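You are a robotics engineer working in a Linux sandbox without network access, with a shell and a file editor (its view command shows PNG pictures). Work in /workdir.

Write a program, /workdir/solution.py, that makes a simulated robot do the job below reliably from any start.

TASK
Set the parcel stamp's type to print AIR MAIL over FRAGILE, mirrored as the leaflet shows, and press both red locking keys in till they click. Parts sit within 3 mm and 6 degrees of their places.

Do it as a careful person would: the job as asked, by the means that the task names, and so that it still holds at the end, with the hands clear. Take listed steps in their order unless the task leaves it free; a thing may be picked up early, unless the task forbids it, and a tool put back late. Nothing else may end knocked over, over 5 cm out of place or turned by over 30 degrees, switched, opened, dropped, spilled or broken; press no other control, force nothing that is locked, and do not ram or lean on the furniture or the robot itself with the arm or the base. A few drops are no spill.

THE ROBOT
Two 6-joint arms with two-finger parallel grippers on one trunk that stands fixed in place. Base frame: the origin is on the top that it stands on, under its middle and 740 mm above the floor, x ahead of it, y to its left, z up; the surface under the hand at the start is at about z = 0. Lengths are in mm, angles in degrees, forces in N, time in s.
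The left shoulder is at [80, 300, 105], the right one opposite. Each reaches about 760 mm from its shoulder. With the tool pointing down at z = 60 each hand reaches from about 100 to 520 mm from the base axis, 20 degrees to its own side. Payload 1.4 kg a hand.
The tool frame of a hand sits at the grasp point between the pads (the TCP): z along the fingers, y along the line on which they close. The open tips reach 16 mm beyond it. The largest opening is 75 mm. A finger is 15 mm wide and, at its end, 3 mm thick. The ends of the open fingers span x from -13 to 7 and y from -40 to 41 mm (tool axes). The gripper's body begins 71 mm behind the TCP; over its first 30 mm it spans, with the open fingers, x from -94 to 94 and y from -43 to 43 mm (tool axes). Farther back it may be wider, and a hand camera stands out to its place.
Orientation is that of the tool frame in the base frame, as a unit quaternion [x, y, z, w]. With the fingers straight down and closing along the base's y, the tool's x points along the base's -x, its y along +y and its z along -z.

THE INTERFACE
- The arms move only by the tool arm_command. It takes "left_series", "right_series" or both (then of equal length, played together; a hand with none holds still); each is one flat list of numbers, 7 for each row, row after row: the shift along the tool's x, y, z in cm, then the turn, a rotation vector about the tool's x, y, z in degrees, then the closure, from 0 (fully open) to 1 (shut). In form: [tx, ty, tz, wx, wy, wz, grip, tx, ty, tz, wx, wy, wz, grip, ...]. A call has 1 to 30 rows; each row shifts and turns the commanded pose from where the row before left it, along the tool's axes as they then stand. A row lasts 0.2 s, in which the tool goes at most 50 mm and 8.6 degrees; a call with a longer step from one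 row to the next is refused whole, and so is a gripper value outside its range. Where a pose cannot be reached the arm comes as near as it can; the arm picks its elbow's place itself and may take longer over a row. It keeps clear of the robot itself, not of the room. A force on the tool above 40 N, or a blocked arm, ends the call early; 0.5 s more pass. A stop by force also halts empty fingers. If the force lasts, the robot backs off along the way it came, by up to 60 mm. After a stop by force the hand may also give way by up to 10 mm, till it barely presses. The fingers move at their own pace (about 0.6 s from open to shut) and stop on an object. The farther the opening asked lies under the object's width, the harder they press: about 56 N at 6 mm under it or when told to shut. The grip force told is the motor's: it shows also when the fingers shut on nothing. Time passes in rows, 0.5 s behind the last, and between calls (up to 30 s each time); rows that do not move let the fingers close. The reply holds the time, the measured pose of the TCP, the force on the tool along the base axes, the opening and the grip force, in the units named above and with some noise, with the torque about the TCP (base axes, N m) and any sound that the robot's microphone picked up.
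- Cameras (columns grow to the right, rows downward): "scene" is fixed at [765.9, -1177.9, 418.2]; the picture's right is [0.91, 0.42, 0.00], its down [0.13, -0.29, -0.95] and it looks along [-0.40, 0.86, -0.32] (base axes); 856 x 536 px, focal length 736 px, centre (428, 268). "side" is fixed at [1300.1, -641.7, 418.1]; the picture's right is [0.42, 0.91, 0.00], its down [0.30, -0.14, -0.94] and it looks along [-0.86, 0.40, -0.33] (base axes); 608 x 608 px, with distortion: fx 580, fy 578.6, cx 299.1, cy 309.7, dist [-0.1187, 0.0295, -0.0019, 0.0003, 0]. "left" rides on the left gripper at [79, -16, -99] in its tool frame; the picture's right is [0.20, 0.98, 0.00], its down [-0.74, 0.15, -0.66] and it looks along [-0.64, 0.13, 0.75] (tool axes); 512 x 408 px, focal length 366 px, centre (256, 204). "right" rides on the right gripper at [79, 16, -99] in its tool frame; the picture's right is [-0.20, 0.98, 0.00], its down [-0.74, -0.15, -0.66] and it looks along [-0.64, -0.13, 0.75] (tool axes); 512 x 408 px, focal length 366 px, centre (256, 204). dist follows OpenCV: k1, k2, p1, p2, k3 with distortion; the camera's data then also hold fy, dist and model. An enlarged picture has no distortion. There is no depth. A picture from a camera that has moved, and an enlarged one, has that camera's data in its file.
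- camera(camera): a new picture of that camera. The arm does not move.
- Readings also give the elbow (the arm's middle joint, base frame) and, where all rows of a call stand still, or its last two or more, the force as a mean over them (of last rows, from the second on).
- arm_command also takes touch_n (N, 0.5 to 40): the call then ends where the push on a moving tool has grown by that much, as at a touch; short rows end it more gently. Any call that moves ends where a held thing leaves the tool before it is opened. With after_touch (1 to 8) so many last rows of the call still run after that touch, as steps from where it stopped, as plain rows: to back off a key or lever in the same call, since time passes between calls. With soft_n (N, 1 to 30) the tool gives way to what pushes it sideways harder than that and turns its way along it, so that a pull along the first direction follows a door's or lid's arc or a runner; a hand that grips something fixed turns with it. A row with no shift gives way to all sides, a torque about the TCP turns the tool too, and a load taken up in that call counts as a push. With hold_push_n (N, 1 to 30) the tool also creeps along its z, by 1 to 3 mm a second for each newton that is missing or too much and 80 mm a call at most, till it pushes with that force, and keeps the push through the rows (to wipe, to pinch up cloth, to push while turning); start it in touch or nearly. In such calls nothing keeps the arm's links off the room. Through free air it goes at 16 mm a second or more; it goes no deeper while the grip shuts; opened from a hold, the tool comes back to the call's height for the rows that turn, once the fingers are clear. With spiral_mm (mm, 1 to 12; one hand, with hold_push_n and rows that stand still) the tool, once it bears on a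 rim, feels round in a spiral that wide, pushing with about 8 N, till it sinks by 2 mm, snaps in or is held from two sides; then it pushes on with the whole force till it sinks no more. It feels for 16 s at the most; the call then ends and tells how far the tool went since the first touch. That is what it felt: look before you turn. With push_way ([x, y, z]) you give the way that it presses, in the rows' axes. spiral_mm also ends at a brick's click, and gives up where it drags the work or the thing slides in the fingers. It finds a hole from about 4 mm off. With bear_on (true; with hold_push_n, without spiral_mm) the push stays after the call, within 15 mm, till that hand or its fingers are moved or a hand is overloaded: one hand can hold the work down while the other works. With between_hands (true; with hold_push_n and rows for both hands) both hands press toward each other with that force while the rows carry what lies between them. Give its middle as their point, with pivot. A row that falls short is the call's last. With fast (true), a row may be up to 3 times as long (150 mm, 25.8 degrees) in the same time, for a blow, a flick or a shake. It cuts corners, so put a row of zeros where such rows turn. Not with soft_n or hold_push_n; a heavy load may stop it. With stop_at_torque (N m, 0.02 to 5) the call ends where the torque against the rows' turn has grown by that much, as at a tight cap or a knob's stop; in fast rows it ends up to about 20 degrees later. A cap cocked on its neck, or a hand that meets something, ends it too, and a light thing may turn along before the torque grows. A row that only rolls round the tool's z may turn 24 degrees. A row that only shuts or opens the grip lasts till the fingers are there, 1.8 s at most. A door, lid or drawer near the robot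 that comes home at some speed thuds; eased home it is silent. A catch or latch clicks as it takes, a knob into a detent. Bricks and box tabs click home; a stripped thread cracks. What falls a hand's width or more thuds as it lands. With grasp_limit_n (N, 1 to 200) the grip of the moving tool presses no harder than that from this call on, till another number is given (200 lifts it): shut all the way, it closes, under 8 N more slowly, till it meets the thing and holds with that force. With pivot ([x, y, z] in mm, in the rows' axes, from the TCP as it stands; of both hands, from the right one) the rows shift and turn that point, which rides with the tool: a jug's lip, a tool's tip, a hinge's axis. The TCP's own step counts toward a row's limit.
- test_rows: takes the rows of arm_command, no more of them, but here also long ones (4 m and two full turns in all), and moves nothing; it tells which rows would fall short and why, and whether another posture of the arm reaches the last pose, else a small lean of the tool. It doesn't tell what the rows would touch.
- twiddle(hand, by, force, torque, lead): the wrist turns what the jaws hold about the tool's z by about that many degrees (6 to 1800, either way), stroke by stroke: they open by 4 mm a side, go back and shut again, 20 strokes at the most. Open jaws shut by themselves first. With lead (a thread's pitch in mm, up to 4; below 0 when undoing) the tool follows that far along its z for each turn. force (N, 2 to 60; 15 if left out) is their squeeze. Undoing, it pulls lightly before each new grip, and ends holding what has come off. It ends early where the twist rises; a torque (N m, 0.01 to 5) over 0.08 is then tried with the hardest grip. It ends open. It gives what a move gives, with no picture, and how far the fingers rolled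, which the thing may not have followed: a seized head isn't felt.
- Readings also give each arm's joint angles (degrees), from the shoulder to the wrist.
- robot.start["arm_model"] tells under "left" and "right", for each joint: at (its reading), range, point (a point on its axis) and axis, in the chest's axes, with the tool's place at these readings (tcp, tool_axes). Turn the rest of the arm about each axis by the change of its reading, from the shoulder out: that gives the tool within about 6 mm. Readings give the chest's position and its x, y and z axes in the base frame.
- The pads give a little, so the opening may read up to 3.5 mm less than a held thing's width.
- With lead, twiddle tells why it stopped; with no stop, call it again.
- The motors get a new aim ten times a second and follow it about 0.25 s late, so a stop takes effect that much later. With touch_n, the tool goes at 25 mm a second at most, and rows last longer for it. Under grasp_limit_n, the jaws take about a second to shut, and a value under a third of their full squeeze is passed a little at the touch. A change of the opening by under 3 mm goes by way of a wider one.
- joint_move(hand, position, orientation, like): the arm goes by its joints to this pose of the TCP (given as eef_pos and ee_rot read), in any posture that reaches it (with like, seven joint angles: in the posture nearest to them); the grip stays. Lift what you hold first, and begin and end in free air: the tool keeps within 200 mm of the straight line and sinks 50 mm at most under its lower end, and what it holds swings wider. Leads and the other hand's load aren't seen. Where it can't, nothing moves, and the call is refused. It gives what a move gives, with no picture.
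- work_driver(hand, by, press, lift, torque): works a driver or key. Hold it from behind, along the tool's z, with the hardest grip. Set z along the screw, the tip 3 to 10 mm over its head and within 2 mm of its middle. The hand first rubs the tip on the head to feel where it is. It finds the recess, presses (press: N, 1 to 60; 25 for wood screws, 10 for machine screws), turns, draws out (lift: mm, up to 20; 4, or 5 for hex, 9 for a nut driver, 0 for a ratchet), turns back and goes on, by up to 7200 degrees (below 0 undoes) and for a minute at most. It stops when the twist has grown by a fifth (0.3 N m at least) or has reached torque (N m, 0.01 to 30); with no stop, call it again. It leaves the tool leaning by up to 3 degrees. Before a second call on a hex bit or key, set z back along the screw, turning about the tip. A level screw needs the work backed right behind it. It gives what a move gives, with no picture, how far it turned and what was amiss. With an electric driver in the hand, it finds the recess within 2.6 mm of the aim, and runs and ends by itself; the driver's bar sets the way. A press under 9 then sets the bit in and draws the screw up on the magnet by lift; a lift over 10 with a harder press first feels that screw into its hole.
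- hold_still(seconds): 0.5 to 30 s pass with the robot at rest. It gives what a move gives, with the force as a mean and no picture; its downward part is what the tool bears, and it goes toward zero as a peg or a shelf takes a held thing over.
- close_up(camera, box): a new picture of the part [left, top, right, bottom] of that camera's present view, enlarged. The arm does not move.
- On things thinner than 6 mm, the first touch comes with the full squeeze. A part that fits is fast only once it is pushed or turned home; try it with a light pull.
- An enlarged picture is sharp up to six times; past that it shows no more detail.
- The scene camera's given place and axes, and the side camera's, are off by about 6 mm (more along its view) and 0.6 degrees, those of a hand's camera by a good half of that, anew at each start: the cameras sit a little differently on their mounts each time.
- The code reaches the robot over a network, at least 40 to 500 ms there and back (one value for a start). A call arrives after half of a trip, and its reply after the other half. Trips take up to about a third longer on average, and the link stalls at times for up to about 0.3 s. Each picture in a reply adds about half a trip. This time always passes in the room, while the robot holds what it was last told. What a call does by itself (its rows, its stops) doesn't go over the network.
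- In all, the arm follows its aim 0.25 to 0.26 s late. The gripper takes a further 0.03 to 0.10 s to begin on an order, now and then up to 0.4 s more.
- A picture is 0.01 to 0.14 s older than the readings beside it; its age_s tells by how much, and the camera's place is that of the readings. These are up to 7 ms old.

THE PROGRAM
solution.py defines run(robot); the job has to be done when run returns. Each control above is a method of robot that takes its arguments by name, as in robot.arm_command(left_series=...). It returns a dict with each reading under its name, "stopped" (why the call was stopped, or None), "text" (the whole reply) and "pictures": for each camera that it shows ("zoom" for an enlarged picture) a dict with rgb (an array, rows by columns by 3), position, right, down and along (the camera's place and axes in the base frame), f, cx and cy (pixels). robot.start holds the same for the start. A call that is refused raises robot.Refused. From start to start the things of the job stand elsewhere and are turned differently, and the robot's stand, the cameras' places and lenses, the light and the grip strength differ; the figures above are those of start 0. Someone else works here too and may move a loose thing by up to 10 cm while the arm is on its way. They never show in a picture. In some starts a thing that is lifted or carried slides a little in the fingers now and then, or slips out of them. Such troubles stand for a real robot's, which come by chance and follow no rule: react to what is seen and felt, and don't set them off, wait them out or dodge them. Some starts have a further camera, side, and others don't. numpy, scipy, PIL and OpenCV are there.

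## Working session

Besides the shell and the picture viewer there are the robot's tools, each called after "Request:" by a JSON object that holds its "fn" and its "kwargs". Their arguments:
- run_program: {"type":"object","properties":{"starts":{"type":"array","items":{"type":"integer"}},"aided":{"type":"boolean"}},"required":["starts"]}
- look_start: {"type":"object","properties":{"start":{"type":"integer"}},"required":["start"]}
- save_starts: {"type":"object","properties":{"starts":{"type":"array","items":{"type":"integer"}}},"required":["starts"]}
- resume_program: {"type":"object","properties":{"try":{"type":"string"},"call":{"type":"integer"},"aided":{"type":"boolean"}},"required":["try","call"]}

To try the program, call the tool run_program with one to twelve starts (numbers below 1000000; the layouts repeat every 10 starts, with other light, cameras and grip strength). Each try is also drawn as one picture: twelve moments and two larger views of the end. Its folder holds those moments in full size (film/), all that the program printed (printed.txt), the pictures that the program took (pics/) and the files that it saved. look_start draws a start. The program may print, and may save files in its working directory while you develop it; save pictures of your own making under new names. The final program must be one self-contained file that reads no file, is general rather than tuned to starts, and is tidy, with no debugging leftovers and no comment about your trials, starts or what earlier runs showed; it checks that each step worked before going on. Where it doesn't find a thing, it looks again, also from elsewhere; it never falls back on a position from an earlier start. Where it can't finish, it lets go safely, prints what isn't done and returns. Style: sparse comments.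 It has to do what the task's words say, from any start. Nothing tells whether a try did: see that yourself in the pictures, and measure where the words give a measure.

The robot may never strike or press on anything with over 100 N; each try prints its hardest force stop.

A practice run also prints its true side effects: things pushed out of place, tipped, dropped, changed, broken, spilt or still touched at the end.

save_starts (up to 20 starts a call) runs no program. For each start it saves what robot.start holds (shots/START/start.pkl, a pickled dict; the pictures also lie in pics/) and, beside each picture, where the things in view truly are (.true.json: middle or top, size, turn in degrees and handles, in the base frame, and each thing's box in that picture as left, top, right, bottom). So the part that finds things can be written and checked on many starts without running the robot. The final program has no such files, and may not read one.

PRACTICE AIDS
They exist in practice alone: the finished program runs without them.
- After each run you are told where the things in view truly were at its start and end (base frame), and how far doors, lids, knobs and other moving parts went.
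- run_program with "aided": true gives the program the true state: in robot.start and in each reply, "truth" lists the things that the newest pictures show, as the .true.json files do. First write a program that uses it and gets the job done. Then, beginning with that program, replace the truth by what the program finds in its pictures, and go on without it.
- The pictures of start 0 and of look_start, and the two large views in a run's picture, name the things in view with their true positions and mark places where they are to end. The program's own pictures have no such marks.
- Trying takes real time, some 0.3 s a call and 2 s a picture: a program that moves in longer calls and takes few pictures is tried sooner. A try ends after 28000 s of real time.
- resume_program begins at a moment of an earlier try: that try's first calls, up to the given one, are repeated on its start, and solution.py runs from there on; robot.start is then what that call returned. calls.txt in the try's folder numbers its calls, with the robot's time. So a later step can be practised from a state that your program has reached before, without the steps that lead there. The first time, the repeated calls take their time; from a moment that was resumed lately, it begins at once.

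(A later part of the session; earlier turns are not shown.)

```bash
cd /workdir; grep -v -E "reread True|check_hold|slide|measure|recover None" runs/039_start41/printed.txt | cut -c1-200 | head -150
```

```text
[0 c156 0s] TEXT taken
[2 c161 1s] stands A True [-0.2 -0.3 -0.2] q 0.91
[3 c162 1s] stands I True [-0.4 -0.2 -0.2] q 0.72
[4 c163 1s] stands R True [-0.6 -0.1 -0. ] q 0.68
[5 c164 1s] stands blank True [-0.2 -0.6 -0.4] q 0.75
[6 c165 1s] stands M True [-0.9 -0.4 -0.3] q 0.68
[7 c166 1s] stands A False [ 3.7 -0.5 -0.4] q 0.32
[8 c167 1s] stands I True [-0.8 -0.5 -0.4] q 0.83
[9 c168 1s] stands L True [-1.7 -0.5 -0.5] q 0.71
[11 c172 2s] stands A False [-5.5 -0.7 -0.4] q 0.42
[13 c176 3s] stands A True [-0.7 -0.5 -0.4] q 0.64
[13 c176 3s] review [ 399.7 -247.6   76. ] [8, 0] []
[13 c176 3s] find key key@[357, -392, 10] z+ yaw46
[14 c188 3s] TEXT right hand out of reach, approached as far as the arm can: row 2 (row 2: joint 6 at its end (1 is at the shoulder); short by 4.0 mm and 1.0 degrees)
[14 c188 3s] push 14 went [ 5.47 -0.09  0.81] calls 2 F [-6. -4.  0.]
[14 c190 3s] tighten None
[14 c191 3s] plan key rank0 final=True b0.15 p24>24 o36 e2.0 look9
[16 c197 4s] plan key rank0 final=False b0.94 p42>-33 o30 e2.0 look9
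[18 c202 4s] plan key rank0 final=False b0.94 p42>-33 o30 e2.0 look9
[19 c206 4s] !! SETBACK the part does not lie as it seemed
[19 c207 4s] find key key@[429, -443, 10] z+ yaw61
[19 c208 4s] plan key rank0 final=True b0.15 p24>24 o36 e2.0 look9
[21 c213 5s] plan key rank0 final=True b0.15 p24>24 o36 e2.0 look9
[25 c237 6s] press [-62.4  20. ] h 8.57 [-62.7  18.9] F 18.5
[25 c245 6s] press [-60.4  21.8] h 8.47 [-61.2  19.9] F 18.7
[25 c253 6s] press [-60.4  18.2] h 8.36 [-60.6  19.1] F 17.6
[25 c258 6s] press [-58.9  20. ] h 8.52 [-60.5  19.1] F 20.0
[25 c264 6s] press [-64.4  20. ] h 8.29 [-62.8  19.5] F 15.9
[25 c264 6s] !! SETBACK the part does not go into the channel
[26 c271 6s] put_down key@[431, -442, 10] z+ yaw58
[28 c275 7s] stands A True [ 0.1 -0.6 -0.3] q 0.89
[29 c276 7s] stands I True [ 0.5 -0.5 -0.3] q 0.63
[30 c277 7s] stands R True [ 1.3 -0.3 -0.1] q 0.58
[31 c278 7s] stands blank True [ 1.2 -0.8 -0.4] q 0.69
[32 c279 8s] stands M True [ 1.5 -0.5 -0.3] q 0.56
[33 c280 8s] stands A True [ 1.7 -0.5 -0.3] q 0.69
[34 c281 8s] stands I True [-0.8 -0.2 -0.1] q 0.77
[35 c282 8s] stands L False [-5.9 -0.  -0. ] q 0.09
[37 c286 9s] stands L False [-3.  -0.4 -0.3] q 0.25
[39 c290 9s] stands L False [-2.7 -0.  -0. ] q 0.17
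[39 c290 9s] review [ 399.7 -247.6   76. ] [7, 0] []
[39 c290 9s] find L L@[738, -262, 11] z+ yaw-13
[39 c291 10s] plan L rank1 final=False b0.00 p52>37 o36 e1.8 look9
[41 c297 10s] plan L rank1 final=False b0.00 p52>37 o36 e1.8 look9
[44 c312 11s] put_down L@[311, -320, 10] z+ yaw-13
[44 c312 11s] find L L@[311, -320, 10] z+ yaw-13
[44 c313 11s] plan L rank0 final=True b0.15 p24>24 o36 e2.0 look9
[46 c318 11s] plan L rank0 final=True b0.15 p24>24 o36 e2.0 look9
[50 c339 12s] press [-55.9  20. ] h 3.22 [-56.8  20.1] F 9.3
[50 c343 12s] push 11.97 went [11.36 -1.1  -0.19] calls 3 F [-5. -4.  0.]
[51 c346 13s] stands L True [-2.5  0.   0. ] q 0.7
[51 c346 13s] find key key@[349, -390, 9] x- yaw129
[52 c360 13s] push 14 went [ 5.3  -0.68  0.15] calls 4 F [-1.  3.  7.]
[52 c362 13s] tighten None
[52 c363 14s] plan key rank1 final=False b0.00 p-5>-5 o36 e2.0 look9
[54 c368 14s] plan key rank0 final=True b0.15 p24>24 o36 e2.0 look9
[57 c374 16s] plan key rank0 final=False b0.91 p48>-25 o30 e2.0 look9
[60 c380 16s] plan key rank0 final=False b0.94 p42>-33 o30 e2.0 look9
[61 c384 16s] !! SETBACK the part does not lie as it seemed
[61 c385 16s] find key key@[431, -442, 10] z+ yaw58
[61 c386 16s] plan key rank0 final=True b-0.06 p6>6 o36 e1.7 look9
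[63 c390 17s] reread False None@[443, -432, 11] z+ yaw57 0.0
[64 c392 17s] plan key rank0 final=True b-0.13 p40>40 o36 e2.0 look9
[66 c396 18s] reread False None@[443, -432, 11] z+ yaw57 0.0
[67 c398 19s] plan key rank1 final=False b0.00 p46>31 o36 e2.0 look9
[68 c402 19s] !! SETBACK the part does not lie as it seemed
[68 c403 19s] find key key@[350, -391, 8] x- yaw128
[68 c404 20s] plan key rank1 final=False b0.00 p25>25 o36 e2.0 look9
[70 c409 20s] plan key rank0 final=False b0.91 p48>-25 o30 e2.0 look9
[72 c414 20s] plan key rank0 final=False b0.91 p48>-25 o30 e2.0 look9
[75 c428 21s] put_down key@[358, -390, 10] z+ yaw-14
[75 c428 21s] find key key@[358, -390, 10] z+ yaw-14
[75 c429 21s] plan key rank0 final=True b0.08 p16>16 o36 e2.0 look9
[77 c434 21s] plan key rank0 final=True b0.08 p16>16 o36 e2.0 look9
[81 c457 22s] press [-62.4  20. ] h 3.2 [-63.5  18.8] F 7.6
[81 c461 22s] push -3.96 went [-2.3   0.33 -0.08] calls 3 F [1. 2. 1.]
[82 c464 23s] stands key True [ 1.2 -0.1  0.4] q 0.49
[83 c478 23s] push -4.2 went [-3.57  0.32 -0.1 ] calls 4 F [-1. -2. -0.]
[83 c480 23s] justify True
[84 c491 24s] TEXT heard: snap
[84 c492 24s] lock True (0, -0.5)
```

View /workdir/runs/039_start41/film.png

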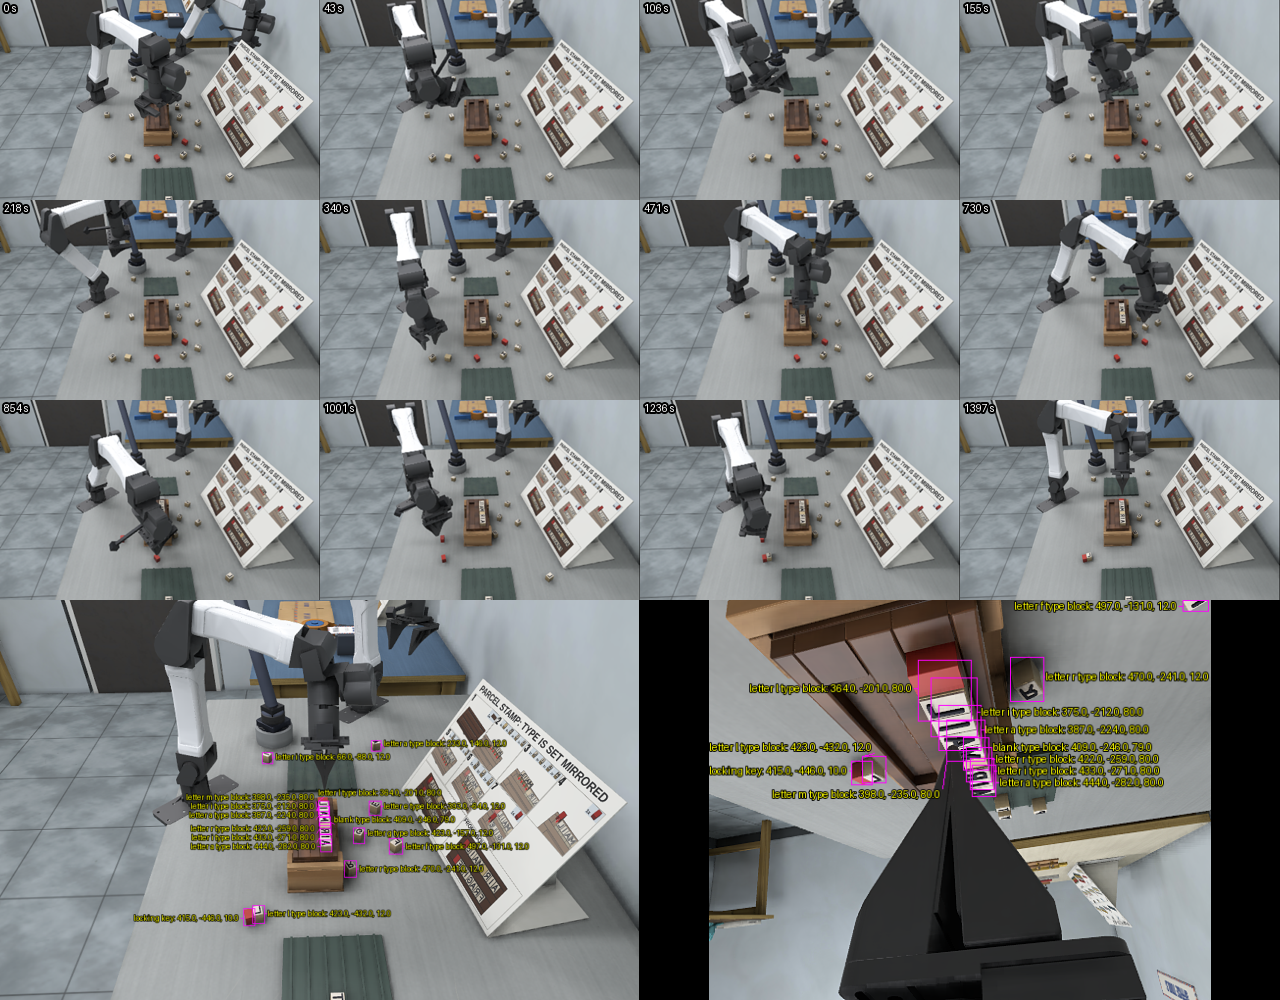

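```bash
cd /workdir; cat src/p7_arm.py src/p8_scene.py
```

```text
# ---------------------------------------------------------------- moving and looking

class Setback(Exception):
    """A step went wrong; the job may go on after a new look."""


def closure_for(opening):
    return min(1, max(0, 1 - opening / FULL_OPENING))


def series(path, closure):
    steps = [inv(A) @ B for A, B in zip(path, path[1:])]
    return [float(x) for step in steps for x in (*(step[:3, 3] / 10), *rotvec(step), closure)]


class Arm:
    """The right arm. All poses are true ones, as far as the calibration knows."""

    def __init__(self, robot):
        self.robot, self.clicks = robot, 0
        self.note(robot.start)
        self.calibration = Calibration(inv(self.told) @ camera_pose(robot.start["pictures"]["right"]))
        self.aim, self.closure, self.open_view = self.told, 0., None

    def note(self, reply):
        self.told = pose(Rotation.from_quat(reply["right_ee_rot"]).as_matrix(), reply["right_eef_pos"])
        self.opening, self.force = reply["right_opening"], np.array(reply["right_wrist_force"])
        self.clicks += any(sound in reply.get("text", "").lower() for sound in ("click", "snap"))

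    @property
    def T(self):
        return self.calibration.true(self.told)

    @property
    def goal(self):
        return self.calibration.true(self.aim)

    def slack(self, T):
        """Degrees left to the nearest joint limit at a pose."""
        q = ik(T)
        told = q - self.calibration.offsets
        return min((told - LOW).min(), (HIGH - told).min(), q[2] - LOW[2])

    def aims(self, poses):
        return [fk(ik(T) - self.calibration.offsets) for T in poses]

    def allows(self, poses, opening):
        """Whether the robot would go through these poses; it keeps a wide berth from its own body."""
        path = [self.aim] + self.aims(poses[::-math.ceil(len(poses) / 30)][::-1])
        return "fall short" not in self.robot.test_rows(right_series=series(path, closure_for(opening)))["text"]

    def play(self, poses, **options):
        """Runs through the poses, one to a row; gives the reason if the robot stopped early."""
        aims = self.aims(poses)
        aims = [step for A, B in zip([self.aim] + aims, aims) for step in line_steps(A, B, 49, 8.5)]
        for first in range(0, len(aims), 30):
            path = [self.aim] + aims[first:first + 30]
            reply = self.robot.arm_command(right_series=series(path, self.closure), **options)
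            self.note(reply)
            stopped = reply["stopped"] or ("out of reach" if "out of reach" in reply["text"] else None)
            self.aim = self.told if stopped else path[-1]
            if stopped:
                return stopped
        return None

    def line(self, T, mm=40, **options):
        return self.play(line_steps(self.goal, T, mm) + [T], **options)

    def nudge(self, T, **options):
        """Moves by what is missing to a pose, which makes up for the joints' friction and sag."""
        return self.line(T @ inv(self.T) @ self.goal, **options)

    def settle(self, T, within=.5, tries=3, mm=40):
        """Nudges till the pose is reached, or till something holds the hand back."""
        before = math.inf
        for _ in range(tries):
            miss = max(gap(self.T, T))
            if miss < within or miss > max(2.5, .8 * before) or self.nudge(T, mm=mm):
                break
            before = miss

    def wait(self, seconds):
        self.note(self.robot.hold_still(seconds=seconds))

    def steady(self):
        """Waits while the arm may still swing; a stretched one does so for long."""
        if ik(self.T)[2] < 55:
            self.wait(2)

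    def set_jaws(self, opening):
        """The opening for the rows to come."""
        self.closure = closure_for(opening)

    def jaws(self, opening):
        self.set_jaws(opening)
        self.play([self.goal] * 2)

    def park_left(self):
        """Folds the left arm up over its base, before it turns: a wall may stand close by."""
        start = self.robot.start
        q = ik(pose(Rotation.from_quat(start["left_ee_rot"]).as_matrix(), np.add(start["left_eef_pos"], (0, -600, 0))))
        folded = np.r_[q[0], PARKED[1:]]
        steps = [q] + joint_steps(q, folded) + joint_steps(folded, PARKED)
        self.robot.arm_command(left_series=series([fk(step) for step in steps], 0))

    def look(self, box=None):
        reply = self.robot.camera(camera="right") if box is None else self.robot.close_up(camera="right", box=box)
        view = self.locate(View(reply["pictures"]["right" if box is None else "zoom"], self.opening))
        if box is None and self.opening > 70:
            self.open_view = view
        return view

    def locate(self, view):
        view.T = self.calibration.camera(view)
        view.hand = view.T @ inv(self.calibration.mount)
        view.free = np.ones_like(view.free)
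        margin = view.f / 366 * (3 if self.calibration.x.any() else 14)
        for hull in finger_hulls(view.opening) + [corners((-94, -43, -84), (7, 43, -64))]:
            view.hide(apply(view.hand, hull), margin)
        return view

    def imagine(self, T):
        """The frame of the wide picture that the open hand would take at a pose."""
        view = copy.copy(self.open_view)
        view.T = T @ self.calibration.mount
        return view

    def zoom(self, point, span):
        """An enlarged picture, `span` mm high, around a point."""
        view = self.imagine(self.T)
        size = np.array(view.free.shape[::-1])
        half = size * min(.5, max(1 / 12, span * view.scale(point) / size[1] / 2))
        middle = np.clip(view.project(point) + .5, half, size - half)
        return self.look([float(x) for x in np.clip(np.r_[middle - half, middle + half], 0, np.tile(size, 2))])


# ---------------------------------------------------------------- what stands where

GAZE = np.array([-.39, -.08, .917])  # a line of sight, in the tool's axes, that passes well clear of the fingers
TRAY_TOP, CELL = 9, 12


class Scene:
    """Finds the stamp, the leaflet and the loose parts, and takes the arm safely among them."""

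    def __init__(self, arm):
        self.arm = arm
        self.stamp = self.white = self.held = self.focus = None
        self.leaflet, self.parts, self.trays = [], [], []
        self.stamp_in_doubt = False
        self.rows = [[] for _ in CHANNELS]  # the parts that are set, in the stamp's frame
        self.rng = np.random.default_rng(0)
        self.cells = np.moveaxis(np.mgrid[0:860:CELL, -1090:490:CELL, 0:1], 0, -1)[:, :, 0].astype(float)
        self.green = np.zeros(self.cells.shape[:2])
        self.spots = self.cells[::2, ::2].reshape(-1, 3) + (0, 0, 12)
        self.spots = self.spots[norm(self.spots - BASE, axis=1) < 790]
        self.unseen = np.ones(len(self.spots), bool)

    def fixtures(self):
        stamp = [] if self.stamp is None else [(self.stamp, *box) for box in STAMP_BOXES]
        return robot_boxes() + stamp + self.leaflet + [part.box() for part in self.set_parts()]

    def set_parts(self):
        return [part.at(self.stamp @ part.T) for row in self.rows for part in row]

    def obstacles(self, but=None):
        """All but one part; the table is taken to be as high as it seems under that one."""
        floor = 0 if but is None else np.clip(but.bottom - self.level_at(but.place), -6, 6)
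        trays = [(shift(z=floor) @ T, lo, hi) for T, lo, hi in self.trays]
        return Boxes(self.fixtures() + trays + [part.box() for part in self.parts if part is not but], floor)

    def route(self, goal, opening, beyond=()):
        """Poses that lead to a pose through free air, or None. The robot must also allow those beyond it."""
        boxes, balls = self.obstacles(), hand_balls(max(self.arm.opening, opening))
        if self.held is not None:
            balls = np.vstack([balls, (*self.held.T[:3, 3], 17)])
        ends = ik(self.arm.goal), ik(goal)

        def room(q):
            return np.array([boxes.clearance(q, balls), (apply(fk(q), balls[:, :3])[:, 2] - balls[:, 3]).min() - 20])

        tight = [(room(q) - 1.5, fk(q)[:3, 3]) for q in ends]

        def free(a, b):
            for q in joint_steps(a, b, 15, 5):
                if (room(q) < np.min([least + norm(fk(q)[:3, 3] - end) / 5 for least, end in tight], 0).clip(max=22)).any():
                    return False
            return True

        def exits(q):
            T = fk(q)
            azimuth, radius = q[0], norm(T[:2, 3] - BASE[:2])
            raised = [shift(z=max(30, height - T[2, 3])) @ T for height in (90, 150)] + [T @ shift(z=-80)]
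            stations = (min(radius, 420), 200, 25), (min(radius, 280), 170, 5), (310, 190, 22)
            first = [ik(U) for U in raised if self.arm.slack(U) > 1]
            second = [ik(U) for U in (polar(azimuth, *station, q[5]) for station in stations) if self.arm.slack(U) > 1]
            return [[q]] + [[q, a] for a in first + second] + [[q, a, b] for a in first for b in second]

        ways = [a + b[::-1] for a in exits(ends[0]) for b in exits(ends[1])]
        ways.sort(key=lambda way: abs(np.diff(way, axis=0)).max(1).sum() + 10 * len(way))
        known, refusals = {}, 0
        for way in ways:
            legs = {(a.tobytes(), b.tobytes()): (a, b) for a, b in zip(way, way[1:])}
            if all(known.get(name, True) for name in legs) and all(
                    known[name] if name in known else known.setdefault(name, free(*leg)) for name, leg in legs.items()):
                poses = [fk(q) for leg in legs.values() for q in joint_steps(*leg)]
                if self.arm.allows(poses + list(beyond), opening):
                    return poses
                refusals += 1
                if refusals == (2 if beyond else 6):
                    break
        return None

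    def travel(self, goal, opening=None, way=None):
        way = way or self.route(goal, self.arm.opening if opening is None else opening)
        if way is None:
            raise Setback("no free way")
        if opening is not None:
            self.arm.set_jaws(opening)
        stopped = self.arm.play(way + [goal])
        if not stopped and (np.array(gap(self.arm.T, goal)) > (6, 2.5)).any():
            self.arm.aim = self.arm.told  # from here on, the aim makes up for the sag
            stopped = self.arm.line(goal)
        if stopped:
            raise Setback(stopped)

    def reaches(self, goal):
        """Goes to a pose if a way leads there."""
        way = self.route(goal, FULL_OPENING)
        if way:
            self.travel(goal, FULL_OPENING, way)
        return bool(way)

    def facing(self, target, R, distance):
        """The tool's pose, turned as R, in which the camera has a point in good sight."""
        return pose(R, target - R @ (self.arm.calibration.mount[:3, 3] + distance * GAZE))

    def roomy(self, T, boxes, room=25):
        return self.arm.slack(T) > 2.5 and boxes.clearance(ik(T), hand_balls(FULL_OPENING)) > room

    def find_stamp(self):
        """A first fit of the stamp, as the uncalibrated arm sees it."""
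        views = []
        for azimuth, radius in ((10, 270), (10, 170), (40, 230), (-25, 230), (70, 230), (-55, 230)):
            if not self.reaches(polar(azimuth, radius, *((190, 12) if radius > 200 else (150, 0)))):
                continue
            views.append(self.arm.look())
            self.white = table_colour(views)
            patch = wood_patch(views[-1], self.white)
            if len(patch) < 1500:
                continue
            target = np.median(views[-1].on_level(patch, STAMP_TOP), 0)
            for tilt, roll in ((8, 0), (16, -35), (16, 35), (24, 0)):
                T = self.facing(target, polar(heading(target - BASE), 0, 0, tilt, roll)[:3, :3], 215 + 2 * tilt)
                if norm(T[:2, 3] - BASE[:2]) > 370 or not self.roomy(T, self.obstacles()) or not self.reaches(T):
                    continue
                view = self.arm.look()
                patch = wood_patch(view, self.white)
                if len(patch) < 1500:
                    break
                target, turn = np.median(view.on_level(patch, STAMP_TOP), 0), grain_heading(view, patch)
                fit = search_stamp(view, [pose(rz(turn + 90 * k), target) for k in range(4)], 42)
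                if fully_seen(fit) and stamp_merit(fit) > 1.1 * stamp_merit(search_stamp(view, [fit.T @ pose(rz(180))], 0)):
                    return fit
        raise Setback("the stamp is not in sight")

    def calibrate(self):
        arm, fits, views = self.arm, [self.find_stamp()], []
        self.stamp, _ = arm.calibration.solve(fits)
        behind = pose(rz(heading(self.stamp[:3, 3] - BASE) - 90), (*self.stamp[:2, 3], 0))
        self.leaflet = leaflet_boxes(behind @ shift(y=110), 500)
        boxes, postures = self.obstacles(), []
        for _ in range(4000):
            R = rz(heading(self.stamp[:3, 3] - BASE)) @ rot(self.rng.uniform(-1, 1, 3) * (35, 35, 0)) @ DOWN
            R = R @ rz(self.rng.uniform(-100, 100))
            T = self.facing(self.stamp[:3, 3], R, self.rng.uniform(215, 330))
            if (R @ GAZE)[2] < -.7 and T[2, 3] > 125 and self.roomy(T, boxes, 35):
                postures.append(ik(T))
            if len(postures) == 300:
                break
        used = [ik(arm.T)]
        while len(fits) < 14 and len(used) < min(24, len(postures)):
            spread = norm((np.array(postures)[:, None] - used) * (1, 1, 1, 1, 1, .35), axis=2).min(1)
            used.append(postures[spread.argmax()])
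            if not self.reaches(fk(used[-1])):
                continue
            views.append(arm.look())
            fit = search_stamp(views[-1], [self.stamp], 30 if len(fits) < 5 else 12)
            if fully_seen(fit):
                fits.append(fit)
                self.stamp, _ = arm.calibration.solve(fits)
        if len(fits) < 6:
            raise Setback("the stamp cannot be measured")
        self.stamp, misfits = arm.calibration.solve(fits)
        fits = [fit for fit, misfit in zip(fits, misfits) if misfit < 2.5 * np.median(misfits)]
        self.stamp, _ = arm.calibration.solve(fits, finger_tips(views))
        return views

    def find_leaflet(self, views):
        for azimuth in (20, 50, -10, 80):
            if self.reaches(polar(azimuth, min(300, norm(self.stamp[:2, 3] - BASE[:2]) + 30), 260, 30)):
                views = views + [self.arm.look()]
        views = [self.arm.locate(view) for view in views]
        for view in views:
            for box in STAMP_BOXES:
                view.hide(apply(self.stamp, corners(*box)), 4)
        self.white = table_colour(views)
        T, share = search_leaflet(views[-4:], self.stamp)
        if share > .45:
            self.leaflet = leaflet_boxes(T)

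    def in_sight(self, view, points, boxes):
        """Which points a view shows near enough, from a fair angle, and unhidden."""
        ray = points - view.eye
        slope = -ray[:, 2] / norm(ray, axis=1)
        good = (norm(ray, axis=1) < 560) & (slope > .45) & (slope < .94) & (ray @ view.T[:3, 2] > 50)
        for offset in ((14, 0, 0), (-14, 0, 0), (0, 14, 0), (0, -14, 0)):
            if good.any():
                good[good] = view.sees(points[good] + view.T[:3, :3] @ offset)
        good[good] = ~boxes.screens(view.eye, points[good])
        return good

    def note_trays(self, view, boxes):
        red, _, bright = view.tint(self.white)
        points = self.cells.reshape(-1, 3) + (0, 0, TRAY_TOP - 2)
        seen = self.in_sight(view, points, boxes)
        green = sample(((red < -.06) & (bright < -.25)).astype(np.float32), view.project(points[seen]))
        self.green.reshape(-1)[seen] += 2 * green - .7
        mask = cv2.morphologyEx((self.green > 0).astype(np.uint8), cv2.MORPH_CLOSE, np.ones((3, 3)))
        count, labels = cv2.connectedComponents(mask)
        self.trays = []
        for cells in (self.cells[labels == i] for i in range(1, count)):
            (x, y), size, turn = cv2.minAreaRect(cells[:, :2].astype(np.float32))
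            if len(cells) > 12 and max(size) < 420:
                half = np.array(size) / 2 + CELL / 3
                self.trays.append((pose(rz(turn), (x, y, 0)), (*-half, 0), (*half, TRAY_TOP - 1)))

    def on_stamp(self, point):
        return point[2] > STAMP_TOP / 2 and (abs(apply(inv(self.stamp), point)[:2]) < np.add(STAMP_HALF, 14)).all()

    def level_at(self, point):
        if self.on_stamp(point):
            return STAMP_TOP - CHANNEL_DEPTH / 2
        return TRAY_TOP if self.trays and Boxes(self.trays).distance(np.array([(*point[:2], 4)]))[0] < -3.9 else 0

    def close_up(self, point, but=None):
        """An enlarged picture of a point, with what is known to stand before it masked."""
        near = self.arm.zoom(point, 75)
        around = point + corners((-8, -8, -5), (8, 8, 8))
        red, yellow, _ = near.tint(self.white)
        wood = ((red > .17) & (red > .6 * yellow) & (red < abs(yellow) + .3)).astype(np.uint8)
        for T, lo, hi in self.obstacles(but).boxes:
            if not self.on_stamp(point) if T is self.stamp else norm(T[:3, 3] - point) > 15 and hi[2] > TRAY_TOP - 1:
                if Boxes([(T, lo, hi)]).screens(near.eye, around).any():
                    mask = near.outline(apply(T, corners(lo, hi)))
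                    if T is self.stamp:
                        mask &= cv2.dilate(cv2.morphologyEx(wood, cv2.MORPH_OPEN, np.ones((3, 3))), np.ones((7, 7)))
                    near.free &= 1 - mask
        return near

    def read(self, view, point, level, is_key, expected=False):
        """The part near a point, or None. From afar its distance is told best by what it rests on."""
        part = (read_part(view, self.white, point, level, is_key, expected)
                or read_part(view, self.white, point, level, is_key, expected, leaning=True))
        if part and norm(part.place - view.eye) > 230 and not self.on_stamp(part.place):
            ray = part.place - view.eye
            part.T[:3, 3] += ray / ray[2] * (self.level_at(part.place) - part.bottom)
        return part

    def record(self, reading):
        """Enters a reading as the part known at that place, or as a new one."""
        alike = [part for part in self.parts if (part.kind == KEY) == (reading.kind == KEY)
                 and norm(part.place - reading.place) < (15 if part.kind != reading.kind or not part.kind else 18)]
        if not alike:
            self.parts.append(reading)
            return reading
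        part = min(alike, key=lambda part: norm(part.place - reading.place))
        part.adopt(reading)
        return part

    def observe(self, view, on_stamp=False):
        """Brings the trays and the loose parts up to date with a wide picture: those on the table, or on the stamp."""
        boxes = Boxes(self.fixtures())
        self.note_trays(view, boxes)
        self.unseen &= ~self.in_sight(view, self.spots, boxes)
        for is_key, colour in enumerate(part_colours(view, self.white)):
            fresh = (colour > .5).astype(np.uint8) & view.free
            for part in [part for part in self.parts if (part.kind == KEY) == is_key]:
                scale = view.scale(part.place)
                if (fresh & view.outline(part.corners(), 7 * scale)).sum() < 8 * scale ** 2:
                    if self.in_sight(view, part.place[None], self.obstacles(part))[0]:
                        self.lose(part)
            if on_stamp:
                fresh &= view.outline(apply(self.stamp, corners(np.r_[STAMP_HALF, 0], -np.r_[STAMP_HALF, 0])))
            tried = []
            for _ in range(14):
                for part in self.parts + self.set_parts():
                    fresh &= 1 - view.outline(part.corners(), 6 * view.scale(part.place))
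                seeds = [seed for seed in self.seeds(view, fresh, boxes, on_stamp) if all(norm(seed - t) > 8 for t in tried)]
                if not seeds:
                    break
                tried.append(seeds[0])
                reading = self.read(self.close_up(seeds[0]), seeds[0], self.level_at(seeds[0]), is_key)
                if reading:
                    self.record(reading)

    def seeds(self, view, mask, boxes, on_stamp):
        """Where patches of a part's colour and size lie, nearest first."""
        _, _, stats, middles = cv2.connectedComponentsWithStats(cv2.morphologyEx(mask, cv2.MORPH_OPEN, np.ones((2, 2))))
        found = []
        for (_, _, width, height, area), middle in zip(stats[1:], middles[1:]):
            seed = view.on_level(middle, self.level_at(view.on_level(middle, STAMP_TOP if on_stamp else 16)) + 10)
            scale, inside = view.scale(seed), (middle > 8).all() and (middle < np.array(mask.shape[::-1]) - 8).all()
            if (inside and area > 35 * scale ** 2 and max(width, height) < 85 * scale and norm(seed - view.eye) < 600
                    and norm(seed - BASE) < 830 and seed[0] > -10 and not boxes.screens(view.eye, seed[None])[0]):
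                found.append(seed)
        return sorted(found, key=lambda seed: norm(seed - view.eye))

    def lose(self, part, reach=135):
        """Forgets a part, and that the table around it has been searched."""
        if part in self.parts:
            self.parts.remove(part)
        self.unseen |= norm((self.spots - part.place)[:, :2], axis=1) < reach
        self.focus = part.place

    def viewpoints(self, targets, nearest, farthest, count=160):
        """Safe poses, drawn at random, that have one of the targets in the picture."""
        boxes, found = self.obstacles(), []
        for _ in range(8 * count):
            target = targets[self.rng.integers(len(targets))]
            R = polar(heading(target - BASE), 0, 0, *self.rng.uniform((-25, -110), (55, 110)))[:3, :3]
            R = rot(np.r_[target[:2] - BASE[:2], 0] / norm(target[:2] - BASE[:2]) * self.rng.uniform(-35, 35)) @ R
            T = self.facing(target, R, self.rng.uniform(nearest, farthest))
            if T[2, 3] > 70 and norm(T[:2, 3] - BASE[:2]) < 560 and ik(T)[2] > 45 and self.roomy(T, boxes):
                found.append(T)
                if len(found) == count:
                    break
        return found

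    def visit(self, poses, worth):
        """Goes to the pose whose picture would be worth most; False if none is worth anything."""
        here = ik(self.arm.goal)
        rated = [(worth(self.arm.imagine(T)) / (1 + abs(ik(T) - here).max() / 300), T) for T in poses]
        return any(value > 0 and self.reaches(T) for value, T in sorted(rated, key=lambda r: -r[0])[:5])

    def search(self, least=0.):
        """Looks at more of the table, first near the stamp or the last loss; False if no view would add so many spots."""
        boxes = Boxes(self.fixtures())
        spots = self.spots[self.unseen & (boxes.distance(self.spots) > 6)]
        weights = np.exp(-(norm(spots - (self.stamp[:3, 3] if self.focus is None else self.focus), axis=1) / 400) ** 2)
        if not len(spots):
            return False
        poses = self.viewpoints(self.rng.choice(spots, 200, p=weights / weights.sum()), 220, 480)
        if not self.visit(poses, lambda view: weights @ self.in_sight(view, spots, boxes) - least):
            return False
        self.observe(self.arm.look())
        return True

    def reread(self, part, lenient=False):
        """Measures a part anew; False if it is not there. If lenient, its colour in its place is proof enough."""
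        view = self.close_up(part.place, part)
        reading = self.read(view, part.place, max(0, part.bottom), part.kind == KEY, expected=True)
        if reading is None or norm(reading.place - part.place) > 25:
            whole = view.outline(part.corners())
            colour = part_colours(view, self.white)[part.kind == KEY][whole & view.free > 0]
            return lenient and (len(colour) < whole.sum() / 4 or colour.mean() > .25)
        if any(other is not part and norm(other.place - reading.place) < 10 for other in self.parts):
            return False
        part.adopt(reading)
        ray = part.place - view.eye
        if part.kind in (KEY, BLANK) and norm(ray) < min(230, 2 * abs(ray @ part.T[:3, 0])):  # only its wide side tells
            part.T = find_foot(view, self.white, part)
        return True

    def inspect(self, part):
        """Looks for a block's letter on the faces not seen yet; False if no view shows more."""
        boxes, normals = self.obstacles(part), part.unseen_faces()
        part.looks += 1

        def worth(view):
            way = (view.eye - part.place) / norm(view.eye - part.place)
            clear = way[2] > .35 and not boxes.screens(view.eye, part.place + corners((-7, -7, -4), (7, 7, 8))).any()
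            return clear * (normals @ way - .42).clip(0, .25).sum()

        if part.looks > 4 or not (normals[:, 2] > -.5).any():
            return False
        if not self.visit(self.viewpoints([part.place], 190, 400, 300), worth):
            return False
        if not self.reread(part):
            self.lose(part)
        return True

    def view_stamp(self):
        """A picture of the whole stamp from a new side, and the stamp's pose in it."""
        top = apply(self.stamp, list(itertools.product((-90, -30, 30, 90), (-45, 45), [16])))
        boxes, last = Boxes(robot_boxes() + self.leaflet), self.arm.imagine(self.arm.T).eye

        def worth(view):
            way = view.eye - top.mean(0)
            return self.in_sight(view, top, boxes).mean() ** 4 * way[2] ** 2 / norm(way) ** 2.5 * min(90, norm(view.eye - last))

        for nearest in (230, 300, 370):
            if not self.visit(self.viewpoints([self.stamp[:3, 3]], nearest, nearest + 70, 300), worth):
                continue
            view = self.arm.look()
            bare = self.without_parts(view)
            fit, patch = search_stamp(bare, [self.stamp], 6), wood_patch(view, self.white)
            if fit.quality() < .6 and len(patch) > 1000:
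                turn = wrap(grain_heading(view, patch) - heading(self.stamp[:, 0]), 90)
                guess = pose(rz(turn) @ self.stamp[:3, :3], np.median(view.on_level(patch, STAMP_TOP), 0))
                fit = search_stamp(view, [guess], 42)
            if fit.quality() >= .6:
                if gap(fit.T, self.stamp)[0] > 7:
                    self.stamp = pose(rz(heading(fit.T[:, 0])), (*fit.T[:2, 3], STAMP_TOP))
                return view, fit.T
        raise Setback("the stamp is not in sight")

    def without_parts(self, view):
        bare = copy.copy(view)
        for part in self.set_parts() + self.parts + ([self.held.at(view.hand @ self.held.T)] if self.held else []):
            bare.hide(part.corners(), 2 * view.scale(self.stamp[:3, 3]))
        return bare
```

```bash
cd /workdir; cat src/p91_hand.py
```

```text
# ---------------------------------------------------------------- picking up and putting down

TIP = np.array([1.5, 0, 16])  # the middle of the fingertips' end
UP = np.array([0., 0, 1])
FINGER_BACK = 43.3  # the slant of the fingers' back
HOVER, RELEASE_OPENING = 45, 31
LOOK_HEIGHTS = (9, 20, 30, HOVER, 75, 110)
SETTING_PITCHES = {1: (24, 16, 32, 6, 40), -1: (0, 12, -12, 24, -24)}  # the camera over the free channel, or the row
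FLIPS = ((50, -33), (42, -33), (48, -25), (36, -33))  # pitch on the camera's side, and on the other


def level(v):
    return np.r_[v[:2], 0] / norm(v[:2])


def squared(R):
    """The nearest turn that leaves one axis upright."""
    axis = abs(R[2]).argmax()
    up = R[:, axis] * np.sign(R[2, axis])
    lean = np.cross(up, UP)
    return rot(lean / max(norm(lean), 1e-9) * math.degrees(math.asin(norm(lean)))) @ R


class Grasp:
    """The hand on a resting part. A positive pitch lowers the camera; `release` is the pitch for letting go."""

    def __init__(self, part, closing, pitch, forward=0., rise=0., release=None, final=False, bonus=0., roll=0.):
        self.part, self.pitch, self.final, self.bonus = part, pitch, final, bonus
        self.release = pitch if release is None else release
        self.closing = level(closing)
        R = np.column_stack([np.cross(self.closing, -UP), self.closing, -UP])
        tip = part.place + forward * R[:, 0] + rise * UP
        R = R @ ry(-pitch) @ rz(roll)
        self.T = pose(R, tip - R @ TIP)
        self.way = (UP - R[:, 2]) / norm(UP - R[:, 2])
        across = abs(R[:, 1] @ part.T[:3, :3])
        self.width, self.skew = across @ part.size, math.degrees(math.acos(min(1, across.max())))
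        self.openings, self.loose, self.look = self.width + np.array([16, 10, 5]), False, LOOK_HEIGHTS[0]

    def above(self, distance=None):
        return shift(*self.way * (distance or max(HOVER, self.look))) @ self.T

    def poses(self):
        return [self.T, self.above(15), self.above()]

    def hold(self):
        """The part's pose in the tool's frame."""
        return inv(self.T) @ self.part.T


class Shove(Grasp):
    """The open hand lies flat and rolled, which reaches farthest, and sweeps a part along with its lower finger.

    The sweep's way is turned toward the wrist by `bias`; the fingertip must lie beyond the line of that push."""

    PLAY = 5

    def __init__(self, part, closing, pitch, roll, opening, bias, length):
        super().__init__(part, closing, pitch, roll=roll)
        side = np.sign(roll)
        self.sweep, self.length, self.openings = rz(side * bias) @ self.closing * side, length, [opening]
        half = abs(self.closing @ part.T[:3, :3]) @ part.size / 2
        tip = part.place + (5.5 + bias / 5) * np.cross(self.closing, UP) - (half + self.PLAY) * side * self.closing
        self.T[:3, 3] = (*tip[:2], part.bottom + 7) - self.T[:3, :3] @ (7, -side * opening / 2, 16)
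        self.touching = shift(*self.PLAY * side * self.closing)

    def swept(self, share):
        return shift(*self.sweep * self.length * share)

    def poses(self):
        later = [self.swept(.5) @ self.T, self.swept(1) @ self.T, self.swept(1) @ self.above()]
        return super().poses() + [self.touching @ T for T in later]


def setting_grasps(part):
    """Grasps that leave the part's foot free for the channel, and its side free for its neighbour."""
    for T, (side, pitches) in itertools.product(part.frames(), SETTING_PITCHES.items()):
        pitches = [pitch for pitch in pitches if pitch > 0 or part.kind in STROKES]  # else the foot does not show
        for rank, pitch in enumerate(pitches if T[2, 2] > .9 else ()):
            s, c = math.sin(math.radians(pitch)), math.cos(math.radians(pitch))
            slant = (1 - s) * math.tan(math.radians(FINGER_BACK - pitch)) if side > 0 else max(0, s / c)
            forward = side * max(0, 5.5 * c + 11 * slant + 1.2 - part.size[0] / 2)
            yield Grasp(part.at(T), side * T[:3, 1], pitch, forward, 10.5 + 5.5 * abs(s) - part.size[2] / 2,
                        final=True, bonus=.15 * side - .07 * rank)


def turning_grasps(part):
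    """Grasps from which the part can be tipped so that its face comes nearer to the top."""
    R = part.T[:3, :3]
    faces = [] if R[2, 2] > .5 else [R[:, 2]] if R[2, 2] > -.5 else [R[:, 0], R[:, 1], -R[:, 0], -R[:, 1]]
    for face, (low, high) in itertools.product(faces, FLIPS):
        yield Grasp(part, np.cross(-UP, face), low, release=high, bonus=(low - high) / 80)
        yield Grasp(part, np.cross(UP, face), high, release=low, bonus=(low - high) / 80)


def carrying_grasps(part):
    for axis, side in itertools.product(range(3), (-1, 1)):
        if abs(part.T[2, axis]) < .5:
            for pitch in (10, 25, -5, -20, 38, 46, 52, 56):
                for forward, rise in ((0, 1), (4, 3), (-4, 2), (6, 6))[:4 if pitch > 30 else 3]:
                    yield Grasp(part, side * part.T[:3, axis], pitch, forward, rise, min(pitch, max(pitch - 15, 25)))


def loose_grasps(part):
    """Grasps that are not square to the part. The more askew, the deeper they must be, or they squeeze it out."""
    outward = heading(part.place - BASE)
    ways = [(turn, pitch, 0) for turn in range(0, 360, 10) for pitch in (-20, 0, 20, 35)]
    ways += itertools.product(range(-30, 31, 5), range(47, 62, 2), (-24, -16, -8, 0, 8, 16, 24, 28, 32))
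    for (turn, pitch, roll), (forward, rise) in itertools.product(ways, ((-4, 1), (-4, 5.5), (0, 3), (0, 5.5))):
        grasp = Grasp(part, rz(outward + turn)[:, 1], pitch, forward, rise, roll=roll)
        grasp.loose, grasp.bonus = True, -grasp.skew / 25 - (forward + rise + abs(roll) / 3) / 20
        if abs(wrap(heading(grasp.T[:, 1]) - part.yaw, 90)) + 3 * forward < 18:
            yield grasp


def awkwardness(spots, boxes):
    room, radius = boxes.distance(spots * (1, 1, 0) + (0, 0, 5)), norm(spots[:, :2] - BASE[:2], axis=1)
    return (70 - room).clip(0) / 25 + ((radius - 320) / 120) ** 2


def shoves(part, boxes):
    """Sweeps that bring a far part nearer."""
    outward = part.place - BASE
    for side, turn, bias, length in itertools.product((1, -1), range(0, 33, 8), (10, 20, 30), (18, 30, 50)):
        path = part.place + np.outer((0, .5, 1), rz(heading(outward) + side * (90 + turn + bias))[:, 0] * length)
        gain = -np.diff(awkwardness(path, boxes)).sum()
        if norm(outward) > 560 and gain > 0 and boxes.distance(path[1:] * (1, 1, 0) + (0, 0, 5)).min() > 18:
            for pitch, roll, opening in itertools.product((62, 67, 71, 74), (44, 52, 60, 70), (42, 65)):
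                shove = Shove(part, rz(heading(outward) + side * turn)[:, 1], pitch, side * roll, opening, bias, length)
                shove.bonus = gain + (turn + bias) / 25 - length / 150
                yield shove


class Hand:
    """Gets a part into the grip that suits its place, turning it on the table as often as that takes."""

    def __init__(self, scene):
        self.scene, self.arm = scene, scene.arm
        self.table = np.float32([(0, 0), BASE[:2], scene.stamp[:2, 3]])  # an outline within which the table is sure to be
        self.grasp = None
        self.mishaps = []  # poses of the tool at which something went wrong

    @contextlib.contextmanager
    def attempt(self, T):
        self.mishaps.append(T)
        yield
        self.mishaps.pop()

    def tried(self, T):
        return sum(math.exp(-norm(gap(T, mishap)) ** 2 / 600) for mishap in self.mishaps)

    def hidden(self, part, T, boxes):
        """How much of a part the camera would not see with the tool at a pose."""
        return boxes.screens(self.arm.imagine(T).eye, part.place + corners((-8, -8, -8), (8, 8, 8))).mean()

    def choose_look(self, grasp, boxes):
        """Sets the height for the last look on a grasp's way down, and tells how poor that look will be."""
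        poorest = math.inf
        for height in LOOK_HEIGHTS:
            if height / 400 < poorest and (height <= HOVER or self.ease([grasp.above(height)], boxes, grasp.opening)):
                poor = self.hidden(grasp.part, grasp.above(height - 4), boxes) + height / 400
                poorest, grasp.look = min((poorest, grasp.look), (poor, height))
        return poorest

    def ease(self, poses, boxes, opening):
        """From 0 to 2, by the room and the joints' play left in these poses; 0 if one of them cannot be taken."""
        slack = min(self.arm.slack(T) for T in poses)
        if slack < 1:
            return 0
        balls = hand_balls(opening)
        room = 5
        for T in poses:
            room = min(room, boxes.clearance(ik(T), balls))
            if room < 1:
                return 0
        return min(slack, 15) / 15 + room / 5

    def rate(self, grasp, boxes, slot):
        grasp.ease = 0
        for opening, worth in zip(grasp.openings, (1, .9, .8)) if self.arm.slack(grasp.T) >= 1 else ():
            ease = self.ease(grasp.poses(), boxes, opening) * worth
            if ease > grasp.ease:
                grasp.ease, grasp.opening = ease, opening
            if ease > 1.6:
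                break
        if grasp.ease and grasp.final:
            T, pushed = slot @ inv(grasp.hold()), slot @ shift(8) @ inv(grasp.hold())
            ease = self.ease([T, shift(z=35) @ T], boxes, RELEASE_OPENING) if self.arm.slack(pushed) > 1 else 0
            grasp.ease = min(grasp.ease, ease and .6 + ease)
        return grasp.ease

    def useful_grasps(self, part):
        return list(turning_grasps(part)) or (list(setting_grasps(part)) if part.kind else [])

    def plan(self, part, slot, first_rank, inertia):
        """The best way to handle a part, from the most useful rank that has one, and where to let go of it."""
        boxes, here = self.scene.obstacles(part), ik(self.arm.goal)
        self.table = cv2.convexHull(np.float32([*self.table, *(part.place[:2] for part in self.scene.parts)]))[:, 0]

        def merit(grasp):
            tried = self.tried(grasp.T) + (self.tried(slot @ inv(grasp.hold())) if grasp.final else 0)
            turn = abs(ik(grasp.T) - here).max()
            return grasp.ease + grasp.bonus - inertia * turn - .6 * tried - 2 * self.choose_look(grasp, boxes)

        useful = [] if self.scene.on_stamp(part.place) else self.useful_grasps(part)
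        ranks = useful, carrying_grasps(part), loose_grasps(part), shoves(part, boxes)
        for rank, grasps in list(enumerate(ranks))[first_rank:]:
            possible = (g for g in grasps if self.rate(g, boxes, slot) and self.tried(g.T) < 1.9)
            ranked = sorted(possible, key=merit, reverse=True)[:40]
            allowed = (g for g in ranked if self.scene.route(g.above(), g.opening, [shift(z=-1.5) @ g.T]))
            for grasp in itertools.islice(allowed, 6):
                if grasp.final or isinstance(grasp, Shove):
                    return grasp, rank
                grasp.rest = self.towing_place(grasp, boxes) if grasp.loose else self.resting_place(grasp, boxes, slot)
                if grasp.rest is not None:
                    return grasp, rank
        self.mishaps.clear()
        raise Setback("the part is out of reach")

    def on_table(self, spot, margin):
        return spot[0] > 60 and cv2.pointPolygonTest(self.table, tuple(spot[:2]), True) > margin

    def free_spots(self, boxes, near):
        """Places of bare table, the handiest first."""
        scene = self.scene
        spots = scene.spots[~scene.unseen & (norm(scene.spots - BASE, axis=1) < 540)]
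        spots = np.array([spot for spot in spots if self.on_table(spot, 10)] + [near])
        spots = spots[boxes.distance(spots * (1, 1, 0) + (0, 0, 5)) > 32]
        chosen = []
        for spot in spots[np.argsort(norm(spots - near, axis=1) / 250 + awkwardness(spots, boxes))]:
            if all(norm(spot - other) > 55 for other in chosen):
                chosen.append(spot)
        return chosen[:14]

    def resting_place(self, grasp, boxes, slot, least=0):
        """The tool's pose for putting a part down so that the next grasp is an easy one."""
        hold, best = grasp.hold(), (least, None)
        tipped = grasp.T[:3, :3] @ ry(grasp.pitch - grasp.release)
        for count, spot in enumerate(self.free_spots(boxes, grasp.part.place)):
            for turn in range(0, 360, 15):
                T = self.over_table(pose(rz(turn) @ tipped, spot - rz(turn) @ tipped @ hold[:3, 3]), grasp.part.at(hold))
                ease = self.ease([T, shift(z=HOVER) @ T], boxes, grasp.width + 12)
                if ease <= max(0, best[0]):
                    continue
                after = grasp.part.at(pose(squared((T @ hold)[:3, :3]), (T @ hold)[:3, 3]))
                after.T[2, 3] -= after.bottom
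                if after.kind is None and after.T[2, 2] > -.5:
                    after.kind = BLANK
                ease = self.next_ease(after, boxes, slot, ease)
                best = max(best, (ease - abs(wrap(turn)) / 2000, T), key=lambda b: b[0])
            if best[0] > max(.3, 1.6 - .15 * count):
                break
        return best[1]

    def towing_place(self, grasp, boxes):
        """The tool's pose, turned as it is, for putting a loosely held part down in a handier place."""
        place = grasp.part.place
        spots = np.array([place + rz(turn)[:, 0] * length for turn in range(0, 360, 15) for length in (50, 80, 110, 140)])
        gains = awkwardness(place[None], boxes) - awkwardness(spots, boxes)
        for spot in spots[np.argsort(-gains)][:(gains > 0).sum()]:
            T = shift(*spot - place) @ grasp.T
            if self.on_table(spot, -25) and boxes.distance(np.array([(*spot[:2], 5)]))[0] > 25:
                if self.ease([T, shift(z=25) @ T], boxes, grasp.opening):
                    return T
        return None

    def next_ease(self, part, boxes, slot, enough):
        grasps, best = self.useful_grasps(part), 0
        for grasp in grasps:
            best = max(best, self.rate(grasp, boxes, slot) + min(0, grasp.bonus))
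            if best >= enough:
                break
        return min(best, enough) if grasps else enough

    @staticmethod
    def over_table(T, held):
        """The pose at which a held part just touches the table."""
        return shift(z=-apply(T @ held.T, corners(-held.size / 2, held.size / 2))[:, 2].min()) @ T

    def follow(self, grasp, part):
        """The same grasp on a part that has been measured anew."""
        frame = min(part.frames(), key=lambda T: gap(T, grasp.part.T)[1])
        if gap(frame, grasp.part.T)[1] > 15 or part.kind != grasp.part.kind:
            raise Setback("the part does not lie as it seemed")
        turn = wrap(heading(frame[:3, :3] @ grasp.part.T[:3, :3].T @ grasp.closing) - heading(grasp.closing))
        move = pose(rz(turn), frame[:3, 3]) @ shift(*-grasp.part.place)
        grasp.T, grasp.part, grasp.closing = move @ grasp.T, part.at(frame), rz(turn) @ grasp.closing

    def find_again(self, part):
        """A close look at a part and at what lies around it."""
        scene, kind = self.scene, part.kind
        self.arm.steady()
        found = scene.reread(part, lenient=self.hidden(part, self.arm.T, scene.obstacles(part)) > .2)
        if not found:
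            scene.lose(part)
        for other in scene.parts:
            if found and other is not part and norm(other.place - part.place) < 50:
                scene.reread(other)
        scene.observe(self.arm.look(), scene.on_stamp(part.place))
        if not found or part not in scene.parts or part.kind != kind:
            raise Setback("the part is not where it was")

    def approach(self, part, slot):
        """Hovers over a part till the plan for it holds in a close look."""
        rank = 0
        for looks in range(5):
            grasp, rank = self.plan(part, slot, rank if looks > 1 else 0, (1 + looks ** 2) / 400)
            grasp.part = grasp.part.at(grasp.part.T)
            distance, angle = gap(self.arm.goal, grasp.above())
            if looks and distance < 14 and angle < 12:
                return grasp
            with self.attempt(grasp.T):
                self.scene.travel(grasp.above(), grasp.opening)
                self.find_again(part)
        raise Setback("no grasp holds")

    def close_in(self, grasp, part):
        """From the hover down to the part, with a last look on the way."""
        arm, scene = self.arm, self.scene
        arm.set_jaws(grasp.opening)
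        stopped = arm.line(grasp.above(max(30, grasp.look)), 20) or arm.line(grasp.above(grasp.look), 12)
        arm.steady()
        try:
            if stopped or not scene.reread(part, lenient=True):
                raise Setback(stopped or "the part is not between the fingers")
            self.follow(grasp, part)
        except Setback:
            arm.line(grasp.above())
            raise
        if grasp.look > LOOK_HEIGHTS[0]:
            arm.nudge(grasp.above(LOOK_HEIGHTS[0]), mm=12)
        arm.settle(grasp.T, .8)

    def shove(self, shove, part):
        arm, start = self.arm, self.arm.goal
        stopped = arm.play(line_steps(start, shove.touching @ start, 3)
                           + line_steps(shove.touching @ start, shove.swept(1) @ shove.touching @ start, 5))
        part.T = shove.swept(1) @ pose(rz(wrap(heading(shove.closing) - part.yaw, 90)) @ part.T[:3, :3], part.place)
        arm.line(shift(*shove.way * HOVER) @ inv(shove.touching) @ arm.goal, 15)
        if stopped:
            raise Setback(stopped)

    def take(self, grasp, part):
        arm, scene = self.arm, self.scene
        hold = inv(arm.T) @ grasp.part.T
        arm.jaws(0)
        across = abs(hold[1, :3]).argmax()
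        narrowest, widest = (part.size.min(), grasp.width) if grasp.loose else (part.size[across],) * 2
        if not narrowest - 3.5 < arm.opening < widest + 2.5:
            arm.jaws(grasp.opening)
            arm.line(grasp.above())
            scene.lose(part)
            raise Setback("the fingers missed the part")
        lean = np.cross(hold[:3, across] * np.sign(hold[1, across]), (0, 1, 0)) * (not grasp.loose)
        part.T = pose(rot(np.degrees(lean)) @ hold[:3, :3], hold[:3, 3] * (1, 0, 1))
        scene.parts.remove(part)
        scene.held, self.grasp = part, grasp
        arm.line(grasp.above(30 if grasp.loose else HOVER), 20)
        self.check_hold()

    def feel_hold(self):
        if self.arm.opening < 8:
            self.scene.lose(self.scene.held.at(self.arm.T), 200)
            self.scene.held, self.scene.stamp_in_doubt = None, True
            raise Setback("the part slipped out")

    def check_hold(self):
        """Measures how the held part sits; False if the picture does not show that."""
        arm, part = self.arm, self.scene.held
        self.feel_hold()
        if self.grasp.loose:
            return False
        T, quality = fit_held(arm.zoom(apply(arm.T, part.place), 52), self.scene.white, part)
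        if quality > 1:
            part.T = T
        return quality > 1

    def put_down(self, T):
        arm, scene = self.arm, self.scene
        scene.travel(shift(z=25) @ T)
        self.check_hold()
        part = scene.held
        T = self.over_table(T, part)
        arm.line(shift(z=-1) @ T, 10)
        self.let_go(max(arm.opening, self.grasp.width) + 12)
        part.T = pose(squared(part.T[:3, :3]), part.place)
        part.T[2, 3] -= part.bottom
        scene.parts.append(part)

    def let_go(self, opening):
        arm, part = self.arm, self.scene.held
        part.T, self.scene.held = arm.T @ part.T, None
        arm.jaws(opening)
        way = UP - arm.goal[:3, 2]
        arm.line(shift(*way / norm(way) * HOVER) @ arm.goal, 20)

    def lay_aside(self, slot):
        """Puts the held part back on the table."""
        scene, grasp = self.scene, self.grasp
        rest = self.resting_place(grasp, scene.obstacles(), slot, least=-1)
        if rest is None:
            raise Setback("no room to put the part down")
        self.put_down(rest)

    def fetch(self, part, slot):
        """One pick: True if the part is now held as it is to be set. One that lies on the stamp goes to the table."""
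        grasp = self.approach(part, slot)
        with self.attempt(grasp.T):
            self.close_in(grasp, part)
            (self.shove if isinstance(grasp, Shove) else self.take)(grasp, part)
        if self.scene.held and not grasp.final:
            self.put_down(grasp.rest)
        return grasp.final
```

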